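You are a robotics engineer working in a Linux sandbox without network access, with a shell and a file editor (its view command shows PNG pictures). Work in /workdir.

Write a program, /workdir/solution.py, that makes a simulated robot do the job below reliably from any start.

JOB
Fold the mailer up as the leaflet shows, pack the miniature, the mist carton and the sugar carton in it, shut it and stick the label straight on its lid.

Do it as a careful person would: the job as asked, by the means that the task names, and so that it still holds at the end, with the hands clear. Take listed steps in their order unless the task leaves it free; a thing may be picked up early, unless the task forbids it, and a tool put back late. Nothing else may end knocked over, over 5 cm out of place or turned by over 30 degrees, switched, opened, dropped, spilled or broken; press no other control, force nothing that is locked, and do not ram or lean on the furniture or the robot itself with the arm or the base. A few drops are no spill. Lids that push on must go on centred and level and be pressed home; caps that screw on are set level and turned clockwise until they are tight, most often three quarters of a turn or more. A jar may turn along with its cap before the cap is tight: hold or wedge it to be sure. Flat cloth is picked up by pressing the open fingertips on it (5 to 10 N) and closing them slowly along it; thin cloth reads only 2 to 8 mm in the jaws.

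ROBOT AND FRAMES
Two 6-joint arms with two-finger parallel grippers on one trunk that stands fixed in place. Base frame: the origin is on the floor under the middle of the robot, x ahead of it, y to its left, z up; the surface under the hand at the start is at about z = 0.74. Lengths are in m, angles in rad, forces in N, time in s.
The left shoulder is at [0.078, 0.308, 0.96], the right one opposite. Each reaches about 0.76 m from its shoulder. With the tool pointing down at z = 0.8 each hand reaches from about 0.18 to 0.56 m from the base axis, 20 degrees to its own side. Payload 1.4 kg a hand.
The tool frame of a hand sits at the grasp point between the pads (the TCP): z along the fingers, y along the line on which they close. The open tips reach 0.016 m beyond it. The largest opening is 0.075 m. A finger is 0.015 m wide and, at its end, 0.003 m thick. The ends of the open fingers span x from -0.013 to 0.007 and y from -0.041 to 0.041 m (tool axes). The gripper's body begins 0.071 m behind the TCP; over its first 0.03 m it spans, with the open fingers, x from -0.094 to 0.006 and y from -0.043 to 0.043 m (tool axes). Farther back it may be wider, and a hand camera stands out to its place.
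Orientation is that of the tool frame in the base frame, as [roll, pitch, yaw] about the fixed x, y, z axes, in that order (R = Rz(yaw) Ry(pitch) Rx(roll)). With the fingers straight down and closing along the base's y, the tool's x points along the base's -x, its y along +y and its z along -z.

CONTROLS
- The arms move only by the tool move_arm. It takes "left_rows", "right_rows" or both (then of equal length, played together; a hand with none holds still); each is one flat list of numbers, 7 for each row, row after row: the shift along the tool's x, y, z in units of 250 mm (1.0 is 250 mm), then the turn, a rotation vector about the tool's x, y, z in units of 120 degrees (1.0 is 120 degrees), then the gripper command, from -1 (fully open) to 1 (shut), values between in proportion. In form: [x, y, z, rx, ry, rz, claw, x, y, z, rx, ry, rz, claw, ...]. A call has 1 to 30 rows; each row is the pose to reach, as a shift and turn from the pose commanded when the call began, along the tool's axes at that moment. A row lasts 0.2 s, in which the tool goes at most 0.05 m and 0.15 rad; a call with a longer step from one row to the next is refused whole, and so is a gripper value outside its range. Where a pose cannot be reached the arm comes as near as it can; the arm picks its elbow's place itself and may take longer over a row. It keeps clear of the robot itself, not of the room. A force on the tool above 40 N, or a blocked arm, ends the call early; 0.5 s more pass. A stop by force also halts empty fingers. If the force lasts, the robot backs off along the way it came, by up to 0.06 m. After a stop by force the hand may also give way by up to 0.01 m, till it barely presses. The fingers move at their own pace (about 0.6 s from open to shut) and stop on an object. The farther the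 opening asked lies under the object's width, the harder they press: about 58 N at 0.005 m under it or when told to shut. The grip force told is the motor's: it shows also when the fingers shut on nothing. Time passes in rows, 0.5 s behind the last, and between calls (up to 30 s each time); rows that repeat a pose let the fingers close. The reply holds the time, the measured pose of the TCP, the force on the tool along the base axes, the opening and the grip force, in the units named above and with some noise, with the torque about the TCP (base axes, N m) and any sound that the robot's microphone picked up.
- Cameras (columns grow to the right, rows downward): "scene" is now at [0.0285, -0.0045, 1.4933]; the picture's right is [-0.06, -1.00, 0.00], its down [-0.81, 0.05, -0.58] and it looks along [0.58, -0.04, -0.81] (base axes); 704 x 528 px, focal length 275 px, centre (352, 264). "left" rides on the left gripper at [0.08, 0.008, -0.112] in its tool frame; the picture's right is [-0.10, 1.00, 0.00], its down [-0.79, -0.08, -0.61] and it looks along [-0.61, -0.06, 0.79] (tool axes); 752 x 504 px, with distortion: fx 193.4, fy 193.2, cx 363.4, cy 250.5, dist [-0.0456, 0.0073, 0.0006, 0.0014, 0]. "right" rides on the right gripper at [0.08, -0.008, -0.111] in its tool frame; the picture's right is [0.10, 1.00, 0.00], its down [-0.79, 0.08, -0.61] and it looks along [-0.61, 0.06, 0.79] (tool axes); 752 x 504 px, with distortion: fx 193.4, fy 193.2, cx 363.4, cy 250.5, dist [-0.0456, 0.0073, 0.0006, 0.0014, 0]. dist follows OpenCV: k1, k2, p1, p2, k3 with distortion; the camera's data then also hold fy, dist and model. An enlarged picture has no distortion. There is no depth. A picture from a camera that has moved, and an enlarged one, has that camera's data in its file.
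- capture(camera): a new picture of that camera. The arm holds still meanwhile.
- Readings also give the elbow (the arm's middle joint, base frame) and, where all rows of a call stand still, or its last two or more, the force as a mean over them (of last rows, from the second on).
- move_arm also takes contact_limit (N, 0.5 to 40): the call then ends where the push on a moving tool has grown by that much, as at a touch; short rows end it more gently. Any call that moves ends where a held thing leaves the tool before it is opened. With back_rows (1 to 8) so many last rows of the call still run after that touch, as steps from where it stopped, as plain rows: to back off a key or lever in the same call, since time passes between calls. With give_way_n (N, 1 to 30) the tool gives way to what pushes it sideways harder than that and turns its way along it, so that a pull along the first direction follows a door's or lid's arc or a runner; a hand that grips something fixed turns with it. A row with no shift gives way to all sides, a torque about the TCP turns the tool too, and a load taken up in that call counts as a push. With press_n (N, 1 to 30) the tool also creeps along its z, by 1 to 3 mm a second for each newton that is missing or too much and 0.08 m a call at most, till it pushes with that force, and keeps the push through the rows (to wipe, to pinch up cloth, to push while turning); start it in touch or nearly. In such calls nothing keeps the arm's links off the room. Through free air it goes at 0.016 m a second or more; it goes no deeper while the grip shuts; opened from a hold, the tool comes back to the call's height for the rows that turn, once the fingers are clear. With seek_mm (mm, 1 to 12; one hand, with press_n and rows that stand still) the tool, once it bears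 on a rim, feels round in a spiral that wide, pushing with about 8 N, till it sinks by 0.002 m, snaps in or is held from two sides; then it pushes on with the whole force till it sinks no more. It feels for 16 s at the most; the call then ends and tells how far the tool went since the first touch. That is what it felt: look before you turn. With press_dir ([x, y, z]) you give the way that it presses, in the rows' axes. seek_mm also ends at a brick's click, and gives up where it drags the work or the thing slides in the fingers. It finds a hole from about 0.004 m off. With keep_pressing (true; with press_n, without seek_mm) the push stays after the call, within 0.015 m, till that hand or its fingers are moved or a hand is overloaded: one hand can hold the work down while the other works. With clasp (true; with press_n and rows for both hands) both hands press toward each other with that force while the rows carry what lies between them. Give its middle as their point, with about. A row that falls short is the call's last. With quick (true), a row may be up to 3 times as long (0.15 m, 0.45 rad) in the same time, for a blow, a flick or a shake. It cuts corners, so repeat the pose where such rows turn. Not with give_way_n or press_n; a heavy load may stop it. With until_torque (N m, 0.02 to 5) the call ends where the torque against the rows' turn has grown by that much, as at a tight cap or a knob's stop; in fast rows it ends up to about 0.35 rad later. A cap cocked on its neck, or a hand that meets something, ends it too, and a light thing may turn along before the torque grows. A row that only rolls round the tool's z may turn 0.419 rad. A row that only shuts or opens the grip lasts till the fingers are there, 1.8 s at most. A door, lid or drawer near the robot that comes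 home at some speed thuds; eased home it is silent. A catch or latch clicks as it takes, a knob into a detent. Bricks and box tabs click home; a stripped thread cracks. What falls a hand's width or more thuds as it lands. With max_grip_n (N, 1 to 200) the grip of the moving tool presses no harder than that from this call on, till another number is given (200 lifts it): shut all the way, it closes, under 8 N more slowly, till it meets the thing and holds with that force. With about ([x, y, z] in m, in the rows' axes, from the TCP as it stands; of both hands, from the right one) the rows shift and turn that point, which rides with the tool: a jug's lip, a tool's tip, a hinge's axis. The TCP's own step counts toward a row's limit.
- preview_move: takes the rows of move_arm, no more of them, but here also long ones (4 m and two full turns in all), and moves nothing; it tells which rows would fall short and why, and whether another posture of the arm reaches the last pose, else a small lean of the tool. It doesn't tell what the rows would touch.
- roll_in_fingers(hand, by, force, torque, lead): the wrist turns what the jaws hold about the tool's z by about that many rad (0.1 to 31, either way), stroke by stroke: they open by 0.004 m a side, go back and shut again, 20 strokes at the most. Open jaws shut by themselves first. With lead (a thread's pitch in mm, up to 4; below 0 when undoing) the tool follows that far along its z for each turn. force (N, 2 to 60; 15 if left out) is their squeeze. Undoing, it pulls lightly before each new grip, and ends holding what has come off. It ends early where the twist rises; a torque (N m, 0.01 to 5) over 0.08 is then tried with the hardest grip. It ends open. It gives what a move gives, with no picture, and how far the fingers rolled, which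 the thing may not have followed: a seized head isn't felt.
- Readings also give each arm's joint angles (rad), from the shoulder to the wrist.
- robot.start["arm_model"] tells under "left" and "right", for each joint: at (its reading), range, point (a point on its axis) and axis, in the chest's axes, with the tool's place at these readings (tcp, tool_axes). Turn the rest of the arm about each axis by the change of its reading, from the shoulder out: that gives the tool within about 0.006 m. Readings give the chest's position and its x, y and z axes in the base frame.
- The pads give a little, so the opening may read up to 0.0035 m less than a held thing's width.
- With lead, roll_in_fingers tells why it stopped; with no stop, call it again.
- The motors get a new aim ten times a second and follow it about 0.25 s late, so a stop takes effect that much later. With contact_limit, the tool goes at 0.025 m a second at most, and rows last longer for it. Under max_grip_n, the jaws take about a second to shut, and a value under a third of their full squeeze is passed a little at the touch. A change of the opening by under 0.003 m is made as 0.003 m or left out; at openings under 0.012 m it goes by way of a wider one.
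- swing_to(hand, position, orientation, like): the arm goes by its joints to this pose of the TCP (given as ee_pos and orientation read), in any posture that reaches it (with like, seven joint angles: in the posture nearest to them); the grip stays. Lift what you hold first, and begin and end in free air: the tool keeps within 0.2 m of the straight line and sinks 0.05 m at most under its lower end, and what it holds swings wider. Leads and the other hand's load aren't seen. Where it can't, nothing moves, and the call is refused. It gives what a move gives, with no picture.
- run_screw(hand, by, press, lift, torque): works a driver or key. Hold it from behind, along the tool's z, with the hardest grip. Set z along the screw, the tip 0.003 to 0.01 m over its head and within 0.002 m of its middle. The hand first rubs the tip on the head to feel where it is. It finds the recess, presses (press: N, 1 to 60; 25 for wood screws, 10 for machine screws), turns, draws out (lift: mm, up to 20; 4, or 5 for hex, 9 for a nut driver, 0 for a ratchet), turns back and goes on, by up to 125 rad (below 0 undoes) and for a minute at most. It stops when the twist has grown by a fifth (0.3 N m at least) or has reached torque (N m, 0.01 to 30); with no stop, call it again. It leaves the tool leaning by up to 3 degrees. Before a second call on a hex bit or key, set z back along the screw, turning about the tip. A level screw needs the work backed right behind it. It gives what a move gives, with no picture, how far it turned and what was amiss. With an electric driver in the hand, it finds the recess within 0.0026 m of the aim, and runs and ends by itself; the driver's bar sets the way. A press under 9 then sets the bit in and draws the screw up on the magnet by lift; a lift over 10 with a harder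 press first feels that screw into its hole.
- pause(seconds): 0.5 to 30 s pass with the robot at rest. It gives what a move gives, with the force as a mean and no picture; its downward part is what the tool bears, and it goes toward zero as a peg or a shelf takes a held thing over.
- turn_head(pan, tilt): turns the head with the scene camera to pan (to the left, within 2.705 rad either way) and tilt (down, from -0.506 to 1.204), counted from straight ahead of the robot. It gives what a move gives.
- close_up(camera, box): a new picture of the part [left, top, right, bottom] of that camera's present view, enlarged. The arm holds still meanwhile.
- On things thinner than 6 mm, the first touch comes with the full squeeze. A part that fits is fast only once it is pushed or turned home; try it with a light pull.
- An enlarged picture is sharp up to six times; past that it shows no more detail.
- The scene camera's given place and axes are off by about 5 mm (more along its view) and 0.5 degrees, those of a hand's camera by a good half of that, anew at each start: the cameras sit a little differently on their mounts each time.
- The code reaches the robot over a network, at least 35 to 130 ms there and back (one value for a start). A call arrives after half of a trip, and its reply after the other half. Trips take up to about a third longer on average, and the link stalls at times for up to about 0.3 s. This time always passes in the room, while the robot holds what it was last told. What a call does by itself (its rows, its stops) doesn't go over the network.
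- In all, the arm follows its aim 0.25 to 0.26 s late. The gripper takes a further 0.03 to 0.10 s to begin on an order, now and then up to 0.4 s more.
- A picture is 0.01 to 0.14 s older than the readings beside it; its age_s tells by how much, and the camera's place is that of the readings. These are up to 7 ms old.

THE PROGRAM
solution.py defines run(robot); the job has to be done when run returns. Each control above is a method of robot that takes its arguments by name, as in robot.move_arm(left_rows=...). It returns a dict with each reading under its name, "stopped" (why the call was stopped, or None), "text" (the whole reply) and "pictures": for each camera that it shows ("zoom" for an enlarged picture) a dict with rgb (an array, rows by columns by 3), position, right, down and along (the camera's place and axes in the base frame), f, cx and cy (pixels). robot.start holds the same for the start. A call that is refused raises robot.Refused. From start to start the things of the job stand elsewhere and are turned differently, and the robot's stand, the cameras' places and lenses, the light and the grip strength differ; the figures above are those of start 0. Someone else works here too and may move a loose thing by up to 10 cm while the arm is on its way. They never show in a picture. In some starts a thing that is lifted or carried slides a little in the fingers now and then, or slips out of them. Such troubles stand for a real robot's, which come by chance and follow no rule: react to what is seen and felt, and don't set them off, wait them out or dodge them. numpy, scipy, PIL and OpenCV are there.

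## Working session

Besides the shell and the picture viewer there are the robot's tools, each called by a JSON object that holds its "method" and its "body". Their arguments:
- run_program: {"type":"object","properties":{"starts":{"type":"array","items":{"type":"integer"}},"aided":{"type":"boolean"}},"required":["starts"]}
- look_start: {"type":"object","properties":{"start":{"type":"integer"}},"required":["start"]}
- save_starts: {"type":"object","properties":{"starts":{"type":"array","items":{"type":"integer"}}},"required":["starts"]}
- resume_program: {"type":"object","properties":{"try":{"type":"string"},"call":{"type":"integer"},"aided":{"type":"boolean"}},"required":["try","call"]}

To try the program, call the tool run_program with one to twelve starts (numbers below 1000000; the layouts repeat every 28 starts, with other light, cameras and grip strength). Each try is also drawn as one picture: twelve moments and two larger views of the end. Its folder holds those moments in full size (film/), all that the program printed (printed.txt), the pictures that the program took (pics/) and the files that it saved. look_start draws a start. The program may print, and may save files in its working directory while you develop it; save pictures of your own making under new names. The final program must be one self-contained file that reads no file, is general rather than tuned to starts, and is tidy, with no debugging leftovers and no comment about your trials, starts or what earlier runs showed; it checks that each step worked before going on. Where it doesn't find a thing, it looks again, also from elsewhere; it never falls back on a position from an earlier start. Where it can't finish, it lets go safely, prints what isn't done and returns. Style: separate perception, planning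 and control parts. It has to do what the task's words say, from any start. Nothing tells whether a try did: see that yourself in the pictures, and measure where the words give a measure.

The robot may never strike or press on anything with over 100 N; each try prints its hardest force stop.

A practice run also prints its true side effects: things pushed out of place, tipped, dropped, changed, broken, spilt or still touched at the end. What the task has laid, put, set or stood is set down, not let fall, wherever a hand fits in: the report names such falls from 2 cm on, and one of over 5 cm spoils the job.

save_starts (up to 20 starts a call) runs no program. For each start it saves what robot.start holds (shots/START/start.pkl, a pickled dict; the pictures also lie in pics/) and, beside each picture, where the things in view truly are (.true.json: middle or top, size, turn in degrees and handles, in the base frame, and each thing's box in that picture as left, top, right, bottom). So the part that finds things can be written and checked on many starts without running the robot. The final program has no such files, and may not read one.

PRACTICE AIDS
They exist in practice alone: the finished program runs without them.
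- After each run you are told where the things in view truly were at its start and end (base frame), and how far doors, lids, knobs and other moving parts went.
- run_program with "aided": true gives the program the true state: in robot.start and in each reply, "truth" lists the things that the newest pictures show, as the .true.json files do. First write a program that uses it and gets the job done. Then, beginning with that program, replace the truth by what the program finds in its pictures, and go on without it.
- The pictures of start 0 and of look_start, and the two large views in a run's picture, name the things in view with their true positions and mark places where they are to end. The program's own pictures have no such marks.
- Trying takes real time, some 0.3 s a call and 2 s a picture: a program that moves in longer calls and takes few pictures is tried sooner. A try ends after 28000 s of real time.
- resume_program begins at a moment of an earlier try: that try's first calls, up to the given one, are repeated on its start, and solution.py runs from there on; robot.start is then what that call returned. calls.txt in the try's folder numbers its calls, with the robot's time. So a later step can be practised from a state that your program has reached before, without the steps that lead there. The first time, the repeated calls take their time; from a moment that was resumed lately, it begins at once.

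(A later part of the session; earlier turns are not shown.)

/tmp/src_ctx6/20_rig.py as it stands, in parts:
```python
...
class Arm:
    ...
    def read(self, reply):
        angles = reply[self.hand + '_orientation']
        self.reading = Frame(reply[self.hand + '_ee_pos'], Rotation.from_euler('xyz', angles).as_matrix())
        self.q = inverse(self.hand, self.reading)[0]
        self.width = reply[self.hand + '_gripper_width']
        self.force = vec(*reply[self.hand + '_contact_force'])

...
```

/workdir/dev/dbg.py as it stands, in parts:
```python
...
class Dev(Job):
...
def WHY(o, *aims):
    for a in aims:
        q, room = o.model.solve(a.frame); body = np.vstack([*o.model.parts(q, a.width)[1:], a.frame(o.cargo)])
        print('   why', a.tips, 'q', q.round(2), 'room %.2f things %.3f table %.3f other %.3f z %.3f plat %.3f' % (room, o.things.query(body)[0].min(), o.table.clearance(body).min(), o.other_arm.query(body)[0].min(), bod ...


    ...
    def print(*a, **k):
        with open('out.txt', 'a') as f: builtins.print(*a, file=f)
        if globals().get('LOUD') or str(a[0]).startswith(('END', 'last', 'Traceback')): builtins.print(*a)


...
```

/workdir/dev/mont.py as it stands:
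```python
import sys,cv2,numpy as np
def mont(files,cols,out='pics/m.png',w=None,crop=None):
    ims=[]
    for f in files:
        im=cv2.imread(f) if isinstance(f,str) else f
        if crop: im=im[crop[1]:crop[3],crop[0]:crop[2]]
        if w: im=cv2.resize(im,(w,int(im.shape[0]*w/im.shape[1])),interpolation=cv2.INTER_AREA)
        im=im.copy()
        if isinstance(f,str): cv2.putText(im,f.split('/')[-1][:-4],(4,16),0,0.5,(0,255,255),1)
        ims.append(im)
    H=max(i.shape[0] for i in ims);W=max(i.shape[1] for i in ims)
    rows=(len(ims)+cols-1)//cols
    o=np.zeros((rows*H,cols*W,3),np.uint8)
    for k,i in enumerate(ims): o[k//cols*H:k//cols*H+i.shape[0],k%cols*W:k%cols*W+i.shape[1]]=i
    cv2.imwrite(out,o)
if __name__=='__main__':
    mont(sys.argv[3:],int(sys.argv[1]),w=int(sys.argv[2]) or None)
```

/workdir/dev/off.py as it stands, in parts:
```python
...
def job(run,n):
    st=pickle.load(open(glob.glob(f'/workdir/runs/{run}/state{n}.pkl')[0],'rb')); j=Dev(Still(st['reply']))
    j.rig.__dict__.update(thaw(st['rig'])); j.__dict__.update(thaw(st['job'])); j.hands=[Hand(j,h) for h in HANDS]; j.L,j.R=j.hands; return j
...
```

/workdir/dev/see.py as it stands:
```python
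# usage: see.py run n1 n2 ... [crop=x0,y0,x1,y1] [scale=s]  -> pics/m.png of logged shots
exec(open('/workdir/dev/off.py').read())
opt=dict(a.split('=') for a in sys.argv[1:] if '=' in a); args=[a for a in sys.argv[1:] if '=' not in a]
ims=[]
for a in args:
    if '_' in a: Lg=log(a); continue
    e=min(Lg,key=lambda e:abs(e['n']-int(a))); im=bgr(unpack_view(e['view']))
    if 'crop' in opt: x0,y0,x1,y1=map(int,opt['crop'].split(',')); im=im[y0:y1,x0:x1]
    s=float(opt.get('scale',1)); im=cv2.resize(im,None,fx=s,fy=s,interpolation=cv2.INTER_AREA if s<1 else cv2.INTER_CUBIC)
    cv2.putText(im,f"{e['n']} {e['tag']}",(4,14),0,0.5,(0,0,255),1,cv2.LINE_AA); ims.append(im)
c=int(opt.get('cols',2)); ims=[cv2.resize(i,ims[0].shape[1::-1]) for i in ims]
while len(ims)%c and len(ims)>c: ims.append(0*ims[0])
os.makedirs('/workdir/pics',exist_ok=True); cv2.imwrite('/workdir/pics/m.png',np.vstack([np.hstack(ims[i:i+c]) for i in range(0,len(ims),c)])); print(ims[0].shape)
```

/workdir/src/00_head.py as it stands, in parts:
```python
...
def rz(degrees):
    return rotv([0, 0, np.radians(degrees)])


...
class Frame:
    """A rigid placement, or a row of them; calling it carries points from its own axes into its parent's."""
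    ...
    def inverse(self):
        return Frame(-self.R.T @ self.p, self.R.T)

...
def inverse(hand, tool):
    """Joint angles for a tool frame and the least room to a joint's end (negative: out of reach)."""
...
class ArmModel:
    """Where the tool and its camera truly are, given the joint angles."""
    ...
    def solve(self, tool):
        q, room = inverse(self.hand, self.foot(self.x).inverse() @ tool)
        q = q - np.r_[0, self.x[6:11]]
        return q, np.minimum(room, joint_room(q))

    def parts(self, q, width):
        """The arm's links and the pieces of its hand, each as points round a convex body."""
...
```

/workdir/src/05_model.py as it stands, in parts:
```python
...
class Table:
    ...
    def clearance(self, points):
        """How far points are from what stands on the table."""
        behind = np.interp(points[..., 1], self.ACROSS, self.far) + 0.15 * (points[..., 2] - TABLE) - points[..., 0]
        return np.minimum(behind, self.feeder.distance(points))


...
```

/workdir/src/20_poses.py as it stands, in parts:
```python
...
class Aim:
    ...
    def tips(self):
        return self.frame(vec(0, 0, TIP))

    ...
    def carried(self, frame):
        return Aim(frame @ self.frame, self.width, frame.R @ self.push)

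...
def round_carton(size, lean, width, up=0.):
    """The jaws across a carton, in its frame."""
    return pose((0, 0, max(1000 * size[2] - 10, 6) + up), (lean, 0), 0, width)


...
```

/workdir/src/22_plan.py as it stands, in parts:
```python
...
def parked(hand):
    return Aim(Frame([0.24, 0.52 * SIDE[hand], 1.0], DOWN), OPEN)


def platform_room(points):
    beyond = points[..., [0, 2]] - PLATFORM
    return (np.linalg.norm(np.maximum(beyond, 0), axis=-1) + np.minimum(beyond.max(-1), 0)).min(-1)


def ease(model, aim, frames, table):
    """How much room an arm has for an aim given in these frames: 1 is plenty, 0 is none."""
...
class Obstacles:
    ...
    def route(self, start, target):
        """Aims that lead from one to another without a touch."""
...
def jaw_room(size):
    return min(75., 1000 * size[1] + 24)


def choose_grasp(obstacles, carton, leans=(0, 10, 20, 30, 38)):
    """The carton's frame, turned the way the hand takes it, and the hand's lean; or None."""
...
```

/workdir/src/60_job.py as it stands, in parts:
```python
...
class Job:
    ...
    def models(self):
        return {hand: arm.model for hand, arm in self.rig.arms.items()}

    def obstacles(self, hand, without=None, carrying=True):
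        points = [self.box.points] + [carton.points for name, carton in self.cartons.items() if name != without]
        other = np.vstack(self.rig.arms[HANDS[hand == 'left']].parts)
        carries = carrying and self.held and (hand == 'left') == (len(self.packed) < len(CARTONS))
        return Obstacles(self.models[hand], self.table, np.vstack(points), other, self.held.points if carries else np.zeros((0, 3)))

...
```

View /workdir/pics/m.png

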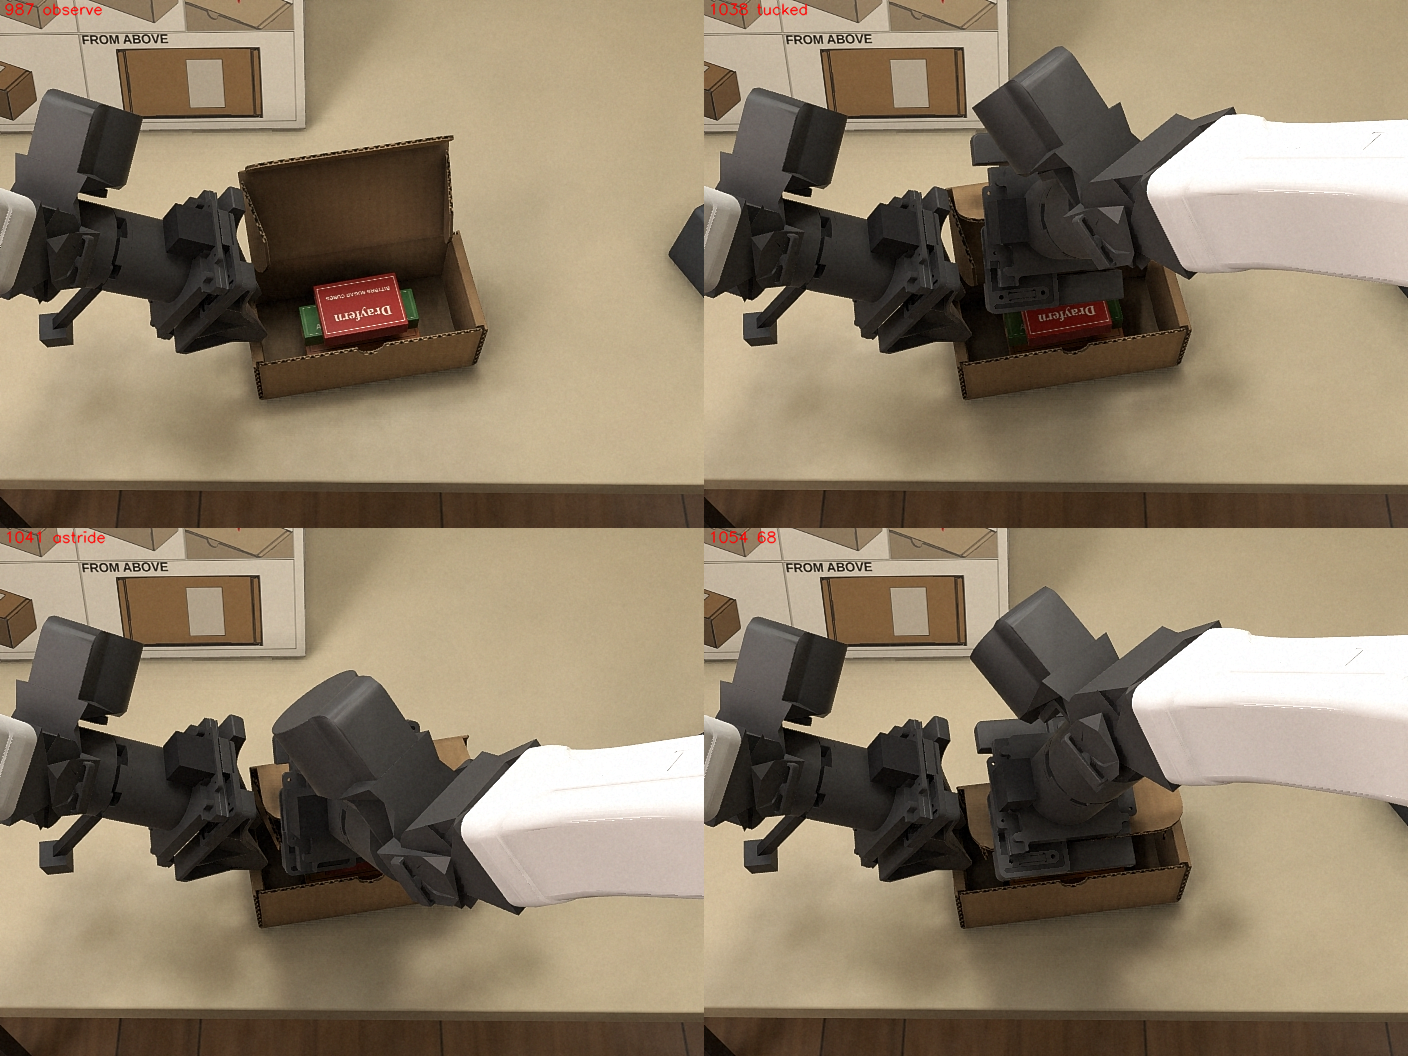

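```bash
cd /workdir && cat runs/074_start8/out.txt | cut -c1-250; for s in 0 3 7 9 11 12; do echo "-- $s"; grep -v '^ \|places\|felt\|^== ' runs/074_start$s/out.txt | cut -c1-130 | grep -v 'calibrated\|left the tool'; grep -c '^== ' runs/074_start$s/out.txt;  grep 'out 1\| down ' runs/074_start$s/out.txt | cut -c1-140; done
```

```text
#32 calibrated left [0.5, 0.3, 0.4, 0.2, 0.4, 0.4]
#58 calibrated right [0.4, 0.2, 0.3, 0.3, 0.4, 0.3, 0.4, 0.3]
== 0 the left back ear state59 t=72
#59 places 378,-40,-90:0.0 378,-40,-90:0.0 378,-40,-90:0.0 378,-40,-90:0.0 403,-100,-80:0.0 403,-100,-80:0.0 403,60,-80:0.0 403,60,-80:0.0 403,60,-80:0.0 403,60,-80:0.0 403,60,-80:0.0 403,-0,-90:0.3 403,-0,-90:0.0 403,-0,-90:0.0 403,-0,-90:0.6
 69 park |1,-3,1
#75 take mist carton lean 30 [-7. -6.  0.]
#103 aside mist carton [0.485 0.34  0.74 ] -150
 106 obs |2,-4,2
#124 slid 15/15 to [ 0.378 -0.04 ] -90
 125 park |17,1,-0
 128 park |17,1,-0
 131 obs |17,1,-0
#142 felt -3.8
 147 edge L(e -5,1,2 L -7,-1,-4 w42) 
   lag/extra  3/0.9 1/1.4 2/2.1 -2/2.0
 156 lifted L(e -4,-1,-0 L -7,-0,-1 w42) beL=31 
 169 behind L(e -1,1,1 L -4,0,-1 w29) beL=11 
   lag/extra  3/0.5 1/0.7 4/1.2 -1/1.1 -7/0.3 -2/0.2 -2/-0.0 1/0.3 0/0.4 -2/-0.1 -1/-0.4 -0/-0.4 -1/-0.5
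 196 over L(e 1,-2,-1 L -1,0,-3 w29) beL=162 
 202 park beL=96 
the left back ear: the left hand cannot reach [0.24 0.52 1.  ]
END: the left hand cannot reach [0.24 0.52 1.  ]
last state 208 t 213.4
-- 0
#69 take miniature lean 0 [-1. -2.  0.]
#97 aside miniature [0.35  0.325 0.74 ] -150
#101 take mist carton lean 0 [5. 2. 0.]
#129 aside mist carton [0.5   0.235 0.74 ] 90
#133 take sugar carton lean 20 [0. 1. 0.]
#161 aside sugar carton [0.56  0.355 0.74 ] 90
#179 slid 16/16 to [ 0.403 -0.06 ] -90
#202 slid 6/6 to [ 0.403 -0.06 ] -90
#225 slid 4/4 to [ 0.403 -0.06 ] -90
#453 slid 7/7 to [ 0.403 -0.1  ] -80
#635 heard: click
#665 drawn 9/9 to [ 0.39 -0.  ] -90
#711 heard: click
#737 take miniature lean 0 [ 0. -4.  0.]
#777 take mist carton lean 0 [3. 2. 0.]
#821 drawn 4/4 to [ 0.39 -0.  ] -90
#833 take sugar carton lean 0 [4. 4. 0.]
#977 drawn 6/6 to [ 0.403 -0.02 ] -80
END: shutting the lid is not done
last state 1076 t 1106.3
14
 633 out 13 L(e 6,-1,2 L 12,1,-1 w33) R(e 5,-5,-6 L 6,-1,-18 w2) beL=89 tL=70 iL=107 
 636 down L(e 12,-2,-5 L 12,0,-9 w33) R(e 5,-6,-7 L 6,-1,-18 w2) tL=81 iL=99 |-3,-3,-1
 701 out 13 R(e -1,-2,1 L 14,1,0 w32) L(e 0,-3,-3 L 7,0,-12 w9) tR=97 iR=65 |5,0,-1
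 704 down R(e 2,-6,-1 L 14,2,-11 w32) L(e -1,-3,-3 L 7,0,-12 w9) |6,-1,-1
 709 out 15 R(e 15,-2,4 L 13,1,2 w32) L(e -0,-3,-3 L 8,1,-12 w9) tR=72 iR=108 |7,0,-1
 712 down R(e 17,-6,-6 L 14,0,-11 w32) L(e -1,-3,-3 L 8,1,-12 w9) tR=81 iR=99 |7,-1,-1
-- 3
#70 take miniature lean 0 [1. 1. 0.]
#98 aside miniature [0.275 0.25  0.74 ] 90
#102 take sugar carton lean 0 [-0.  0.  0.]
#130 aside sugar carton [0.515 0.19  0.74 ] 60
#146 slid 6/6 to [ 0.403 -0.08 ] -90
#384 slid 6/6 to [ 0.403 -0.1  ] -80
#574 heard: click
#604 drawn 10/10 to [ 0.39 -0.  ] -90
#650 heard: click
#676 take miniature lean 0 [ 3. -0.  0.]
#716 take mist carton lean 0 [-1. -2.  0.]
#754 take sugar carton lean 10 [-2. -0.  0.]
#800 drawn 6/6 to [ 0.39 -0.02] -90
#886 drawn 6/6 to [ 0.415 -0.04 ] -90
last state 1051 t 1090.8
15
 564 out 13 L(e -2,10,2 L 13,-2,1 w33) R(e 4,-8,-7 L 7,-0,-20 w2) tL=94 iL=69 feR=89 beR=88 |-4,4,-2
 567 down L(e 2,8,2 L 13,-1,-11 w33) R(e 4,-8,-7 L 7,-0,-19 w2) tL=90 iL=74 |-4,4,-2
 572 out 15 L(e 12,10,5 L 13,-2,2 w33) R(e 4,-8,-7 L 8,-0,-20 w2) tL=70 iL=110 |-4,4,-2
 575 down L(e 14,7,-1 L 14,-1,-13 w33) R(e 4,-8,-7 L 8,-0,-20 w2) tL=82 iL=99 |-4,4,-2
 640 out 13 R(e -3,-6,-1 L 15,2,1 w33) L(e 3,-7,-5 L 6,0,-11 w9) iR=65 |4,0,-1
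 643 down R(e -2,-8,-0 L 14,2,-12 w33) L(e 3,-7,-5 L 6,0,-11 w9) tR=96 |4,0,-1
 648 out 15 R(e 12,-4,5 L 13,2,1 w33) L(e -1,-5,-5 L 8,0,-11 w9) tR=70 iR=105 |10,1,-1
 651 down R(e 18,-9,-5 L 14,1,-12 w33) L(e -2,-5,-5 L 8,0,-11 w9) tR=81 iR=100 |11,1,-1
-- 7
#75 take mist carton lean 20 [-2. -0.  0.]
#99 aside mist carton [0.515 0.34  0.74 ] 150
#115 slid 7/7 to [ 0.415 -0.08 ] -90
#347 slid 5/5 to [ 0.415 -0.08 ] -90
#370 slid 4/4 to [ 0.415 -0.08 ] -90
#486 take miniature lean 0 [ 2. -2.  0.]
#516 aside miniature [0.41 0.25 0.74] 120
#532 slid 7/7 to [ 0.44 -0.1 ] -100
#625 heard: click
#655 drawn 12/12 to [0.39 0.06] -100
#701 heard: click
#733 drawn 9/9 to [ 0.403 -0.02 ] -90
#745 take miniature lean 0 [ 1. -1.  0.]
#785 take mist carton lean 10 [-1. -1.  0.]
#825 take sugar carton lean 0 [-1. -2.  0.]
#967 drawn 6/6 to [ 0.403 -0.04 ] -80
END: shutting the lid is not done
last state 1088 t 1157.6
14
 615 out 13 L(e -2,10,3 L 14,-1,1 w33) R(e 7,-6,-8 L 7,-1,-18 w2) beL=89 tL=90 iL=74 beR=88 |-2,3,-2
 618 down L(e 1,9,4 L 13,0,-11 w33) R(e 7,-6,-7 L 7,-1,-19 w2) tL=86 iL=81 |-2,3,-2
 623 out 15 L(e 12,10,5 L 13,-1,3 w33) R(e 7,-6,-7 L 7,-1,-19 w2) tL=70 iL=110 |-3,3,-2
 626 down L(e 12,6,1 L 14,-1,-12 w33) R(e 7,-5,-7 L 8,-1,-19 w2) tL=81 iL=99 |-3,3,-2
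 691 out 13 R(e -2,-4,2 L 14,1,-0 w33) L(e -1,-4,-3 L 7,1,-12 w9) feR=89 iR=65 |6,-1,-1
 694 down R(e 2,-6,-1 L 13,2,-11 w33) L(e -2,-3,-4 L 7,1,-12 w9) |7,-1,-1
 699 out 15 R(e 9,-3,3 L 13,1,2 w33) L(e -2,-4,-4 L 8,1,-12 w9) tR=70 iR=105 |7,-1,-1
 702 down R(e 16,-6,-4 L 14,1,-12 w33) L(e -2,-4,-4 L 8,1,-12 w9) tR=81 iR=99 |7,-1,-1
-- 9
#69 take mist carton lean 10 [1. 1. 0.]
#95 aside mist carton [0.515 0.25  0.74 ] 90
#111 slid 9/9 to [ 0.403 -0.02 ] -90
#341 slid 8/8 to [ 0.403 -0.08 ] -80
#535 heard: click
#565 drawn 11/11 to [0.403 0.08 ] -80
#611 heard: click
#643 drawn 9/9 to [ 0.39 -0.  ] -90
#655 take miniature lean 0 [4. 3. 0.]
#695 take mist carton lean 0 [2. 2. 0.]
#735 take sugar carton lean 30 [-0. -0.  0.]
#845 drawn 6/6 to [ 0.415 -0.04 ] -90
END: shutting the lid is not done
last state 1000 t 1021.8
14
 525 out 13 L(e -1,1,1 L 13,1,1 w33) R(e -1,-8,-8 L 7,-1,-17 w2) beL=89 tL=85 iL=81 |-2,-3,-0
 528 down L(e 3,-1,2 L 13,1,-12 w33) R(e -1,-8,-8 L 7,-2,-17 w2) tL=82 iL=87 |-2,-3,-0
 533 out 15 L(e 11,2,3 L 14,-0,3 w33) R(e -1,-9,-10 L 8,-2,-16 w2) tL=70 iL=110 feR=88 |-3,-3,-0
 536 down L(e 13,-1,-2 L 14,0,-12 w33) R(e -1,-9,-10 L 8,-2,-16 w2) tL=82 iL=99 beR=90 |-3,-3,-0
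 601 out 13 R(e -1,-4,2 L 14,2,-0 w33) L(e 2,-4,-3 L 6,0,-12 w9) iR=65 |5,1,-1
 604 down R(e -0,-7,-1 L 14,2,-11 w33) L(e 1,-4,-3 L 7,0,-12 w9) |5,1,-1
 609 out 15 R(e 11,-2,3 L 14,1,2 w33) L(e 1,-4,-4 L 7,0,-12 w9) tR=69 iR=108 |6,2,-1
 612 down R(e 15,-6,-7 L 14,1,-11 w33) L(e -0,-3,-4 L 8,1,-12 w9) tR=81 iR=99 |7,2,-1
-- 11
#66 take mist carton lean 0 [-0.  0.  0.]
#94 aside mist carton [0.275 0.37  0.74 ] 120
#112 slid 15/33 to [ 0.341 -0.109] -3
#137 slid 18/27 to [ 0.369 -0.117] -43
#162 slid 14/14 to [ 0.403 -0.14 ] -70
#187 slid 7/7 to [ 0.403 -0.12 ] -80
#289 slid 6/6 to [ 0.415 -0.1  ] -90
#442 slid 7/7 to [ 0.39 -0.1 ] -80
#556 take sugar carton lean 0 [-2. -0.  0.]
#584 aside sugar carton [0.395 0.34  0.74 ] -120
#666 heard: click
#696 drawn 13/13 to [0.403 0.08 ] -80
#742 heard: click
#768 take miniature lean 0 [-1.  1.  0.]
#806 take mist carton lean 0 [-2.  2.  0.]
#844 take sugar carton lean 0 [-2.  0.  0.]
#920 drawn 5/5 to [0.403 0.08 ] -90
#1002 drawn 9/9 to [ 0.403 -0.02 ] -90
last state 1133 t 1238.6
15
 656 out 13 L(e -2,12,2 L 13,-2,1 w34) R(e 3,-8,-7 L 7,-1,-18 w2) feL=89 beL=89 tL=96 iL=66 feR=88 beR=87 |-3,5,-3
 659 down L(e -0,9,2 L 13,-1,-10 w34) R(e 3,-8,-7 L 7,-2,-18 w2) |-4,4,-3
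 664 out 15 L(e 10,12,5 L 13,-2,2 w34) R(e 3,-8,-8 L 8,-2,-18 w2) tL=70 iL=110 |-5,5,-3
 667 down L(e 14,6,-5 L 14,-1,-11 w34) R(e 3,-8,-8 L 8,-1,-18 w2) tL=81 iL=99 |-5,5,-3
 732 out 13 R(e -3,-3,2 L 14,1,0 w32) L(e 1,-3,-3 L 6,1,-12 w9) iR=65 |5,0,-1
 735 down R(e -2,-5,2 L 14,2,-12 w32) L(e 0,-3,-3 L 6,1,-12 w9) tR=96 |6,0,-1
 740 out 15 R(e 13,-3,5 L 13,1,2 w32) L(e 0,-3,-3 L 7,1,-12 w9) tR=70 iR=110 |7,-0,-1
 743 down R(e 14,-4,-7 L 14,-0,-10 w32) L(e -1,-3,-3 L 7,1,-13 w9) tR=81 iR=99 |7,-0,-1
-- 12
#79 take mist carton lean 0 [-3.  2.  0.]
#107 aside mist carton [0.575 0.34  0.74 ] -60
#125 slid 15/15 to [ 0.428 -0.06 ] -90
#355 slid 8/8 to [ 0.403 -0.06 ] -80
#471 take miniature lean 0 [-1. -1.  0.]
#493 aside miniature [0.335 0.385 0.74 ] -120
#497 take sugar carton lean 0 [-0.  1.  0.]
#525 aside sugar carton [0.455 0.385 0.74 ] 90
#607 heard: click
#637 drawn 11/11 to [0.415 0.06 ] -90
#683 heard: click
#715 drawn 7/7 to [ 0.403 -0.02 ] -90
#727 take miniature lean 0 [-2. -1.  0.]
#767 take mist carton lean 10 [-0.  0.  0.]
#801 take sugar carton lean 0 [1. 1. 0.]
#1036 slid 6/6 to [ 0.428 -0.04 ] -90
last state 1097 t 1176.5
15
 597 out 13 L(e 5,8,3 L 12,-1,-0 w32) R(e 10,-7,-7 L 6,-2,-19 w2) beL=89 tL=76 iL=95 beR=88 |-4,5,-3
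 600 down L(e 7,6,2 L 12,-0,-12 w32) R(e 10,-7,-7 L 6,-2,-19 w2) |-4,5,-3
 605 out 15 L(e 12,8,4 L 13,-2,3 w32) R(e 9,-7,-7 L 7,-1,-19 w2) tL=70 iL=110 |-4,5,-3
 608 down L(e 14,5,-1 L 14,-1,-12 w32) R(e 9,-7,-7 L 7,-1,-19 w2) tL=82 iL=99 feR=89 |-4,5,-3
 673 out 13 R(e -1,-4,2 L 14,1,0 w33) L(e 1,-4,-1 L 6,1,-13 w9) iR=65 |5,1,-1
 676 down R(e 1,-7,1 L 14,2,-11 w33) L(e -0,-4,-1 L 6,1,-13 w9) |5,1,-1
 681 out 15 R(e 10,-3,4 L 14,1,2 w33) L(e 1,-4,-1 L 7,1,-14 w9) tR=69 iR=108 |5,1,-1
 684 down R(e 16,-6,-5 L 14,0,-11 w33) L(e -0,-4,-1 L 7,1,-13 w9) tR=82 iR=99 |6,1,-1
```

```bash
cd /workdir && sed -n 1,232p src/00_head.py
```

```text
"""Fold a roll-end mailer, pack three cartons in it, shut it and label it."""
import re
from functools import lru_cache, partial
from itertools import product

import cv2
import numpy as np
from scipy.ndimage import binary_fill_holes, grey_closing, grey_erosion, map_coordinates
from scipy.optimize import least_squares, minimize
from scipy.spatial import ConvexHull, cKDTree
from scipy.spatial.transform import Rotation

# ----------------------------------------------------------------------------------------------
# Geometry
# ----------------------------------------------------------------------------------------------

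HANDS = ('left', 'right')
SIDE = {'left': 1., 'right': -1.}
TABLE, CARD = 0.74, 0.003
OUT, BACK, UP = np.eye(3)


class Trouble(Exception):
    """A step could not be done."""


def vec(*values):
    return np.array(values, float)


def mm(*values):
    return np.array(values, float) / 1000


def unit(v):
    return np.asarray(v, float) / np.linalg.norm(v)


def sin(degrees):
    return np.sin(np.radians(degrees))


def cos(degrees):
    return np.cos(np.radians(degrees))


def rotv(v):
    return cv2.Rodrigues(np.asarray(v, float))[0]


def logv(R):
    return Rotation.from_matrix(R).as_rotvec()


def rx(degrees):
    return rotv([np.radians(degrees), 0, 0])


def ry(degrees):
    return rotv([0, np.radians(degrees), 0])


def rz(degrees):
    return rotv([0, 0, np.radians(degrees)])


def wrap(degrees, period=360.):
    return (degrees + period / 2) % period - period / 2


class Frame:
    """A rigid placement, or a row of them; calling it carries points from its own axes into its parent's."""

    def __init__(self, p=(0, 0, 0), R=None):
        self.p = np.array(p, float)
        self.R = np.eye(3) if R is None else np.array(R, float)

    def __call__(self, points):
        return np.asarray(points, float) @ np.swapaxes(self.R, -1, -2) + (self.p if self.p.ndim == 1 else self.p[:, None])

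    def __matmul__(self, other):
        return Frame(self.p + (self.R @ other.p[..., None])[..., 0], self.R @ other.R)

    def __getitem__(self, index):
        return Frame(self.p[index], self.R[index])

    def inverse(self):
        return Frame(-self.R.T @ self.p, self.R.T)

    def nudged(self, x):
        """Shifted by x[:3] and turned about its own origin by x[3:6], in the parent's axes."""
        return Frame(self.p + x[:3], rotv(x[3:6]) @ self.R)

    @property
    def yaw(self):
        return np.degrees(np.arctan2(self.R[..., 1, 0], self.R[..., 0, 0]))


def flat(x, y, yaw, z=TABLE):
    """A level frame, or a row of them."""
    x, y, yaw, z = np.broadcast_arrays(x, y, yaw, z)
    return Frame(np.stack([x, y, z], -1), Rotation.from_rotvec(np.radians(yaw)[..., None] * UP).as_matrix())


# The right half of the blank's outline in its own frame: x to the right, y toward the lid.
HALF = np.array([
    (0, -102), (5.5, -103.5), (9.5, -107.5), (11, -113), (90.5, -113), (90.5, -111.5), (107, -110.5), (132, -95.3),
    (132, -48), (160.5, -48), (160.5, -44.3), (231.5, -41), (231.5, 41), (160.5, 44.3), (160.5, 48), (132, 48),
    (132, 95.3), (107, 110.5), (90.5, 111.5), (90.5, 114.5), (83, 114.5), (83, 116), (92, 117), (102, 120.3),
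    (112, 126), (122, 133.8), (131, 142.5), (139.7, 153.5), (139.7, 176.5), (82.7, 196.5), (82.7, 203.5),
    (78, 203.5), (78, 241), (76, 250), (71, 258), (63, 263), (54, 265), (0, 265)]) / 1000
OUTLINE = np.vstack([HALF, HALF[-2:0:-1] * [-1, 1]])


def along_outline(polygon, step, shortest=0.006):
    """Points on the sides of a counter-clockwise polygon and the outward normals there."""
    points, normals = [], []
    for a, b in zip(polygon, np.roll(polygon, -1, 0)):
        length = np.linalg.norm(b - a)
        if length >= shortest:
            n = max(1, int(length / step))
            points += [[*(a + (b - a) * (k + .5) / n), 0] for k in range(n)]
            normals += [[(b - a)[1] / length, (a - b)[0] / length, 0]] * n
    return np.array(points), np.array(normals)


# ----------------------------------------------------------------------------------------------
# Arm kinematics
# ----------------------------------------------------------------------------------------------

Q_LO = vec(-2.583, -1.536, 0.035, -1.536, 0.035, -2.059)
Q_HI = vec(3.019, 2.059, 3.054, 1.536, 3.107, 2.059)
UPPER_ARM, FOREARM, FOREARM_BEND, WRIST = 0.264, 0.2522, 0.2402, 0.0738
WRIST_TO_TCP = vec(0.044, 0., 0.1667)
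TIP = 0.016
OPEN = 0.075
DOWN = np.diag([-1., 1., -1.])
STIFFNESS = vec(80., 80., 80., 10., 10., 10.)   # N m / rad
BALL = np.r_[np.eye(3), -np.eye(3), list(product((-0.577, 0.577), repeat=3))]


def shoulder(hand):
    return vec(0.06, 0.3 * SIDE[hand], 0.96)


def chain(hand, q):
    """The tool's frame, and a point on and the direction of each joint's axis."""
    s = SIDE[hand]
    A = rotv([0, 0, -s * q[0]])

    def link(length, angle):
        return length * (A[:, 0] * np.sin(angle) + A[:, 2] * np.cos(angle))

    pitch = q[1] + q[2] + q[3]
    p1 = shoulder(hand) + 0.02 * A[:, 0]
    p2 = p1 + link(UPPER_ARM, q[1])
    p3 = p2 + link(FOREARM, q[1] + q[2] - FOREARM_BEND)
    p4 = p3 + link(WRIST, pitch)
    B = A @ rotv([0, pitch, 0])
    R = B @ rotv([-s * (q[4] - np.pi / 2), 0, 0]) @ rotv([0, 0, -s * q[5]])
    points = np.array([shoulder(hand), p1, p2, p3, p4, p4])
    axes = np.array([-s * A[:, 2], A[:, 1], A[:, 1], A[:, 1], -s * B[:, 0], -s * R[:, 2]])
    return Frame(p4 + R @ WRIST_TO_TCP, R), points, axes


def forward(hand, q):
    return chain(hand, q)[0]


def joint_room(q):
    return np.minimum(q - Q_LO, Q_HI - q).min(-1)


def inverse(hand, tool):
    """Joint angles for a tool frame and the least room to a joint's end (negative: out of reach)."""
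    s = SIDE[hand]
    x, y, z = (tool.p - tool.R @ WRIST_TO_TCP - shoulder(hand)).T
    yaw = np.arctan2(y, x)
    rows = tool.R.T.swapaxes(0, 1)
    ahead, aside = np.cos(yaw) * rows[0] + np.sin(yaw) * rows[1], np.cos(yaw) * rows[1] - np.sin(yaw) * rows[0]
    pitch = np.arctan2(ahead[2], rows[2][2]) % (2 * np.pi)
    r, z = np.hypot(x, y) - 0.02 - WRIST * np.sin(pitch), z - WRIST * np.cos(pitch)
    c = (r * r + z * z - UPPER_ARM ** 2 - FOREARM ** 2) / (2 * UPPER_ARM * FOREARM)
    bend = np.arccos(np.clip(c, -1, 1))
    lift = np.arctan2(r, z) - np.arctan2(FOREARM * np.sin(bend), UPPER_ARM + FOREARM * np.cos(bend))
    elbow = bend + FOREARM_BEND
    q = vec(-s * yaw, lift, elbow, pitch - lift - elbow, np.pi / 2 + s * np.arcsin(np.clip(aside[2], -1, 1)),
            -s * np.arctan2(aside[0], aside[1])).T
    return q, np.minimum(joint_room(q), (UPPER_ARM + FOREARM - np.hypot(r, z)) / 0.15)


def levers(hand, q):
    """How the fingertips move with each joint."""
    tool, points, axes = chain(hand, q)
    return np.cross(axes, tool(vec(0, 0, TIP)) - points)


class ArmModel:
    """Where the tool and its camera truly are, given the joint angles."""

    # Standard deviations of: the arm's foot (shift, turn), five joint zeros, the camera's mount (shift, turn).
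    SPREAD = vec(.012, .012, .006, .02, .02, .02, .02, .02, .04, .04, .05, .002, .002, .002, .004, .004, .004)

    def __init__(self, hand):
        self.hand = hand
        self.x = np.zeros(len(self.SPREAD))

    def foot(self, x):
        origin = shoulder(self.hand)
        return Frame(origin).nudged(x) @ Frame(-origin)

    def tool(self, q, x=None):
        x = self.x if x is None else x
        return self.foot(x) @ forward(self.hand, q + np.r_[0, x[6:11]])

    def camera(self, q, mount, x=None):
        x = self.x if x is None else x
        return self.tool(q, x) @ mount.nudged(x[11:])

    def solve(self, tool):
        q, room = inverse(self.hand, self.foot(self.x).inverse() @ tool)
        q = q - np.r_[0, self.x[6:11]]
        return q, np.minimum(room, joint_room(q))

    def parts(self, q, width):
        """The arm's links and the pieces of its hand, each as points round a convex body."""
        tool, joints, axes = chain(self.hand, q + np.r_[0, self.x[6:11]])
        ends = [*joints[1:5], joints[4] + SIDE[self.hand] * 0.085 * axes[4]]
        links = [(np.linspace(a, b, 8)[:, None] + radius * BALL).reshape(-1, 3)
                 for a, b, radius in zip(ends, ends[1:], (0.04, 0.033, 0.03, 0.03))]
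        foot = self.foot(self.x)
        return [foot(link) for link in links] + [foot(tool(piece)) for piece in hand_pieces(round(width * 500))]
```

```bash
cd /workdir && cat > /tmp/t.py <<'EOF'
exec(open('/workdir/dev/off.py').read())
j=job('074_start17',60)
print(j.table.front, {n:(c.frame.p,c.frame.yaw) for n,c in j.cartons.items()})
print('x',j.models['left'].x[:11])
name='sugar carton'; c=j.cartons[name]
g=choose_grasp(j.obstacles('left',without=name),c); print(g[0].yaw,g[1])
aim=round_carton(c.size,g[1],jaw_room(c.size),35).carried(g[0])
o=j.obstacles('left'); path=o.route(j.L.arm.aim,aim)
for a in path:
    q,r=o.model.solve(a.frame); parts=ArmModel('left').parts(q,a.width)
    print(a.tips.round(3),q.round(2),'plat %.3f'%platform_room(np.vstack(parts[1:])),'upper-hand %.3f'%cKDTree(parts[0]).query(np.vstack(parts[4:]))[0].min(), 'cam',parts[-2].mean(0).round(3))
print(inverse('left',parked('left').frame))
EOF
python3 /tmp/t.py; grep 'fall short' runs/074_start17/out.txt | head -1; tail -5 runs/074_start17/calls.txt | cut -c1-200
```

```text
0.1950000000000001 {'miniature': (array([0.4199, 0.2119, 0.74  ]), np.float64(65.31562545275415)), 'mist carton': (array([0.2908, 0.2643, 0.74  ]), np.float64(171.19088541419995)), 'sugar carton': (array([0.2245, 0.126 , 0.74  ]), np.float64(95.88197520060825))}
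x [ 0.0089  0.0077 -0.0047  0.0028 -0.0375 -0.0036  0.0225  0.0127  0.0127 -0.0223 -0.029 ]
the left back ear: left hand would fall short: row 18, 19, 20 (row 18: the arm would meet the robot's body; short by 0.009 m and 0.017 rad; no clear posture reaches the last pose from here; it does with the tool turned by [0.052, 0.471, -0.244] rad about the base axes)
62 71.2 s preview_move
63 71.2 s close_up
64 71.5 s close_up
65 71.7 s preview_move
66 71.8 s close_upTraceback (most recent call last):
  File "/tmp/t.py", line 6, in <module>
    g=choose_grasp(j.obstacles('left',without=name),c); print(g[0].yaw,g[1])
                                                              ~^^^
TypeError: 'NoneType' object is not subscriptable
```

```bash
cd /workdir && cat > /tmp/t.py <<'EOF'
exec(open('/workdir/dev/off.py').read())
j=job('074_start17',60)
name='sugar carton'; c=j.cartons[name]; o=j.obstacles('left',without=name)
for lean,flip in product((-15,0,10,20,30),(0,180)):
    fr=c.frame@Frame(R=rz(flip)); aims=[round_carton(c.size,lean,jaw_room(c.size),up) for up in (0,45)]
    print(lean,flip,[round(float(ease(o.model,a,fr,o.table)),2) for a in aims],round(o.clearance(aims[0].carried(fr)),4),end=''); WHY(o,aims[0].carried(fr))
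print(inverse('left',parked('left').frame))
EOF
python3 /tmp/t.py; python3 dev/see.py 074_start17 60 074_start8 208 scale=0.8
```

```text
-15 0 [-0.18, -0.11] 0.0044   why [0.2245 0.126  0.746 ] q [ 1.03  0.6   2.05  0.7   1.67 -0.4 ] room 0.82 things 0.008 table 0.280 other 0.291 z 0.004 plat 0.017
-15 180 [-1.55, -1.51] -4.6526   why [0.2245 0.126  0.746 ] q [ 0.57  0.17  2.81 -0.02  1.37  2.29] room -0.23 things 0.011 table 0.267 other 0.359 z 0.004 plat 0.004
0 0 [-0.25, -0.19] 0.006   why [0.2245 0.126  0.746 ] q [ 0.95  0.38  2.31  0.42  1.56 -0.48] room 0.73 things 0.011 table 0.282 other 0.329 z 0.006 plat 0.015
0 180 [-2.58, -2.54] -7.7342   why [0.2245 0.126  0.746 ] q [0.74 0.19 2.61 0.31 1.57 2.45] room -0.39 things 0.011 table 0.276 other 0.328 z 0.006 plat 0.006
10 0 [-0.31, -0.24] 0.0053   why [0.2245 0.126  0.746 ] q [ 0.89  0.27  2.47  0.23  1.47 -0.54] room 0.57 things 0.011 table 0.283 other 0.344 z 0.005 plat 0.014
10 180 [-3.22, -3.18] -9.6609   why [0.2245 0.126  0.746 ] q [0.83 0.27 2.46 0.52 1.67 2.54] room -0.48 things 0.010 table 0.277 other 0.311 z 0.005 plat 0.007
20 0 [-0.36, -0.29] 0.0046   why [0.2245 0.126  0.746 ] q [ 0.81  0.17  2.63  0.04  1.35 -0.59] room 0.42 things 0.012 table 0.284 other 0.357 z 0.005 plat 0.012
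20 180 [-3.82, -3.79] -11.4735   why [0.2245 0.126  0.746 ] q [0.91 0.39 2.3  0.72 1.74 2.63] room -0.57 things 0.010 table 0.283 other 0.298 z 0.005 plat 0.009
30 0 [-0.43, -0.35] 0.004   why [0.2245 0.126  0.746 ] q [ 0.71  0.13  2.77 -0.17  1.22 -0.64] room 0.28 things 0.012 table 0.280 other 0.370 z 0.004 plat 0.011
30 180 [-4.39, -4.36] -13.1727   why [0.2245 0.126  0.746 ] q [0.97 0.53 2.13 0.92 1.8  2.72] room -0.66 things 0.010 table 0.282 other 0.293 z 0.004 plat 0.011
(array([-0.7764,  0.1619,  1.5699,  1.4098,  1.5708, -0.7764]), np.float64(0.12620526909445617))
(422, 563, 3)
```

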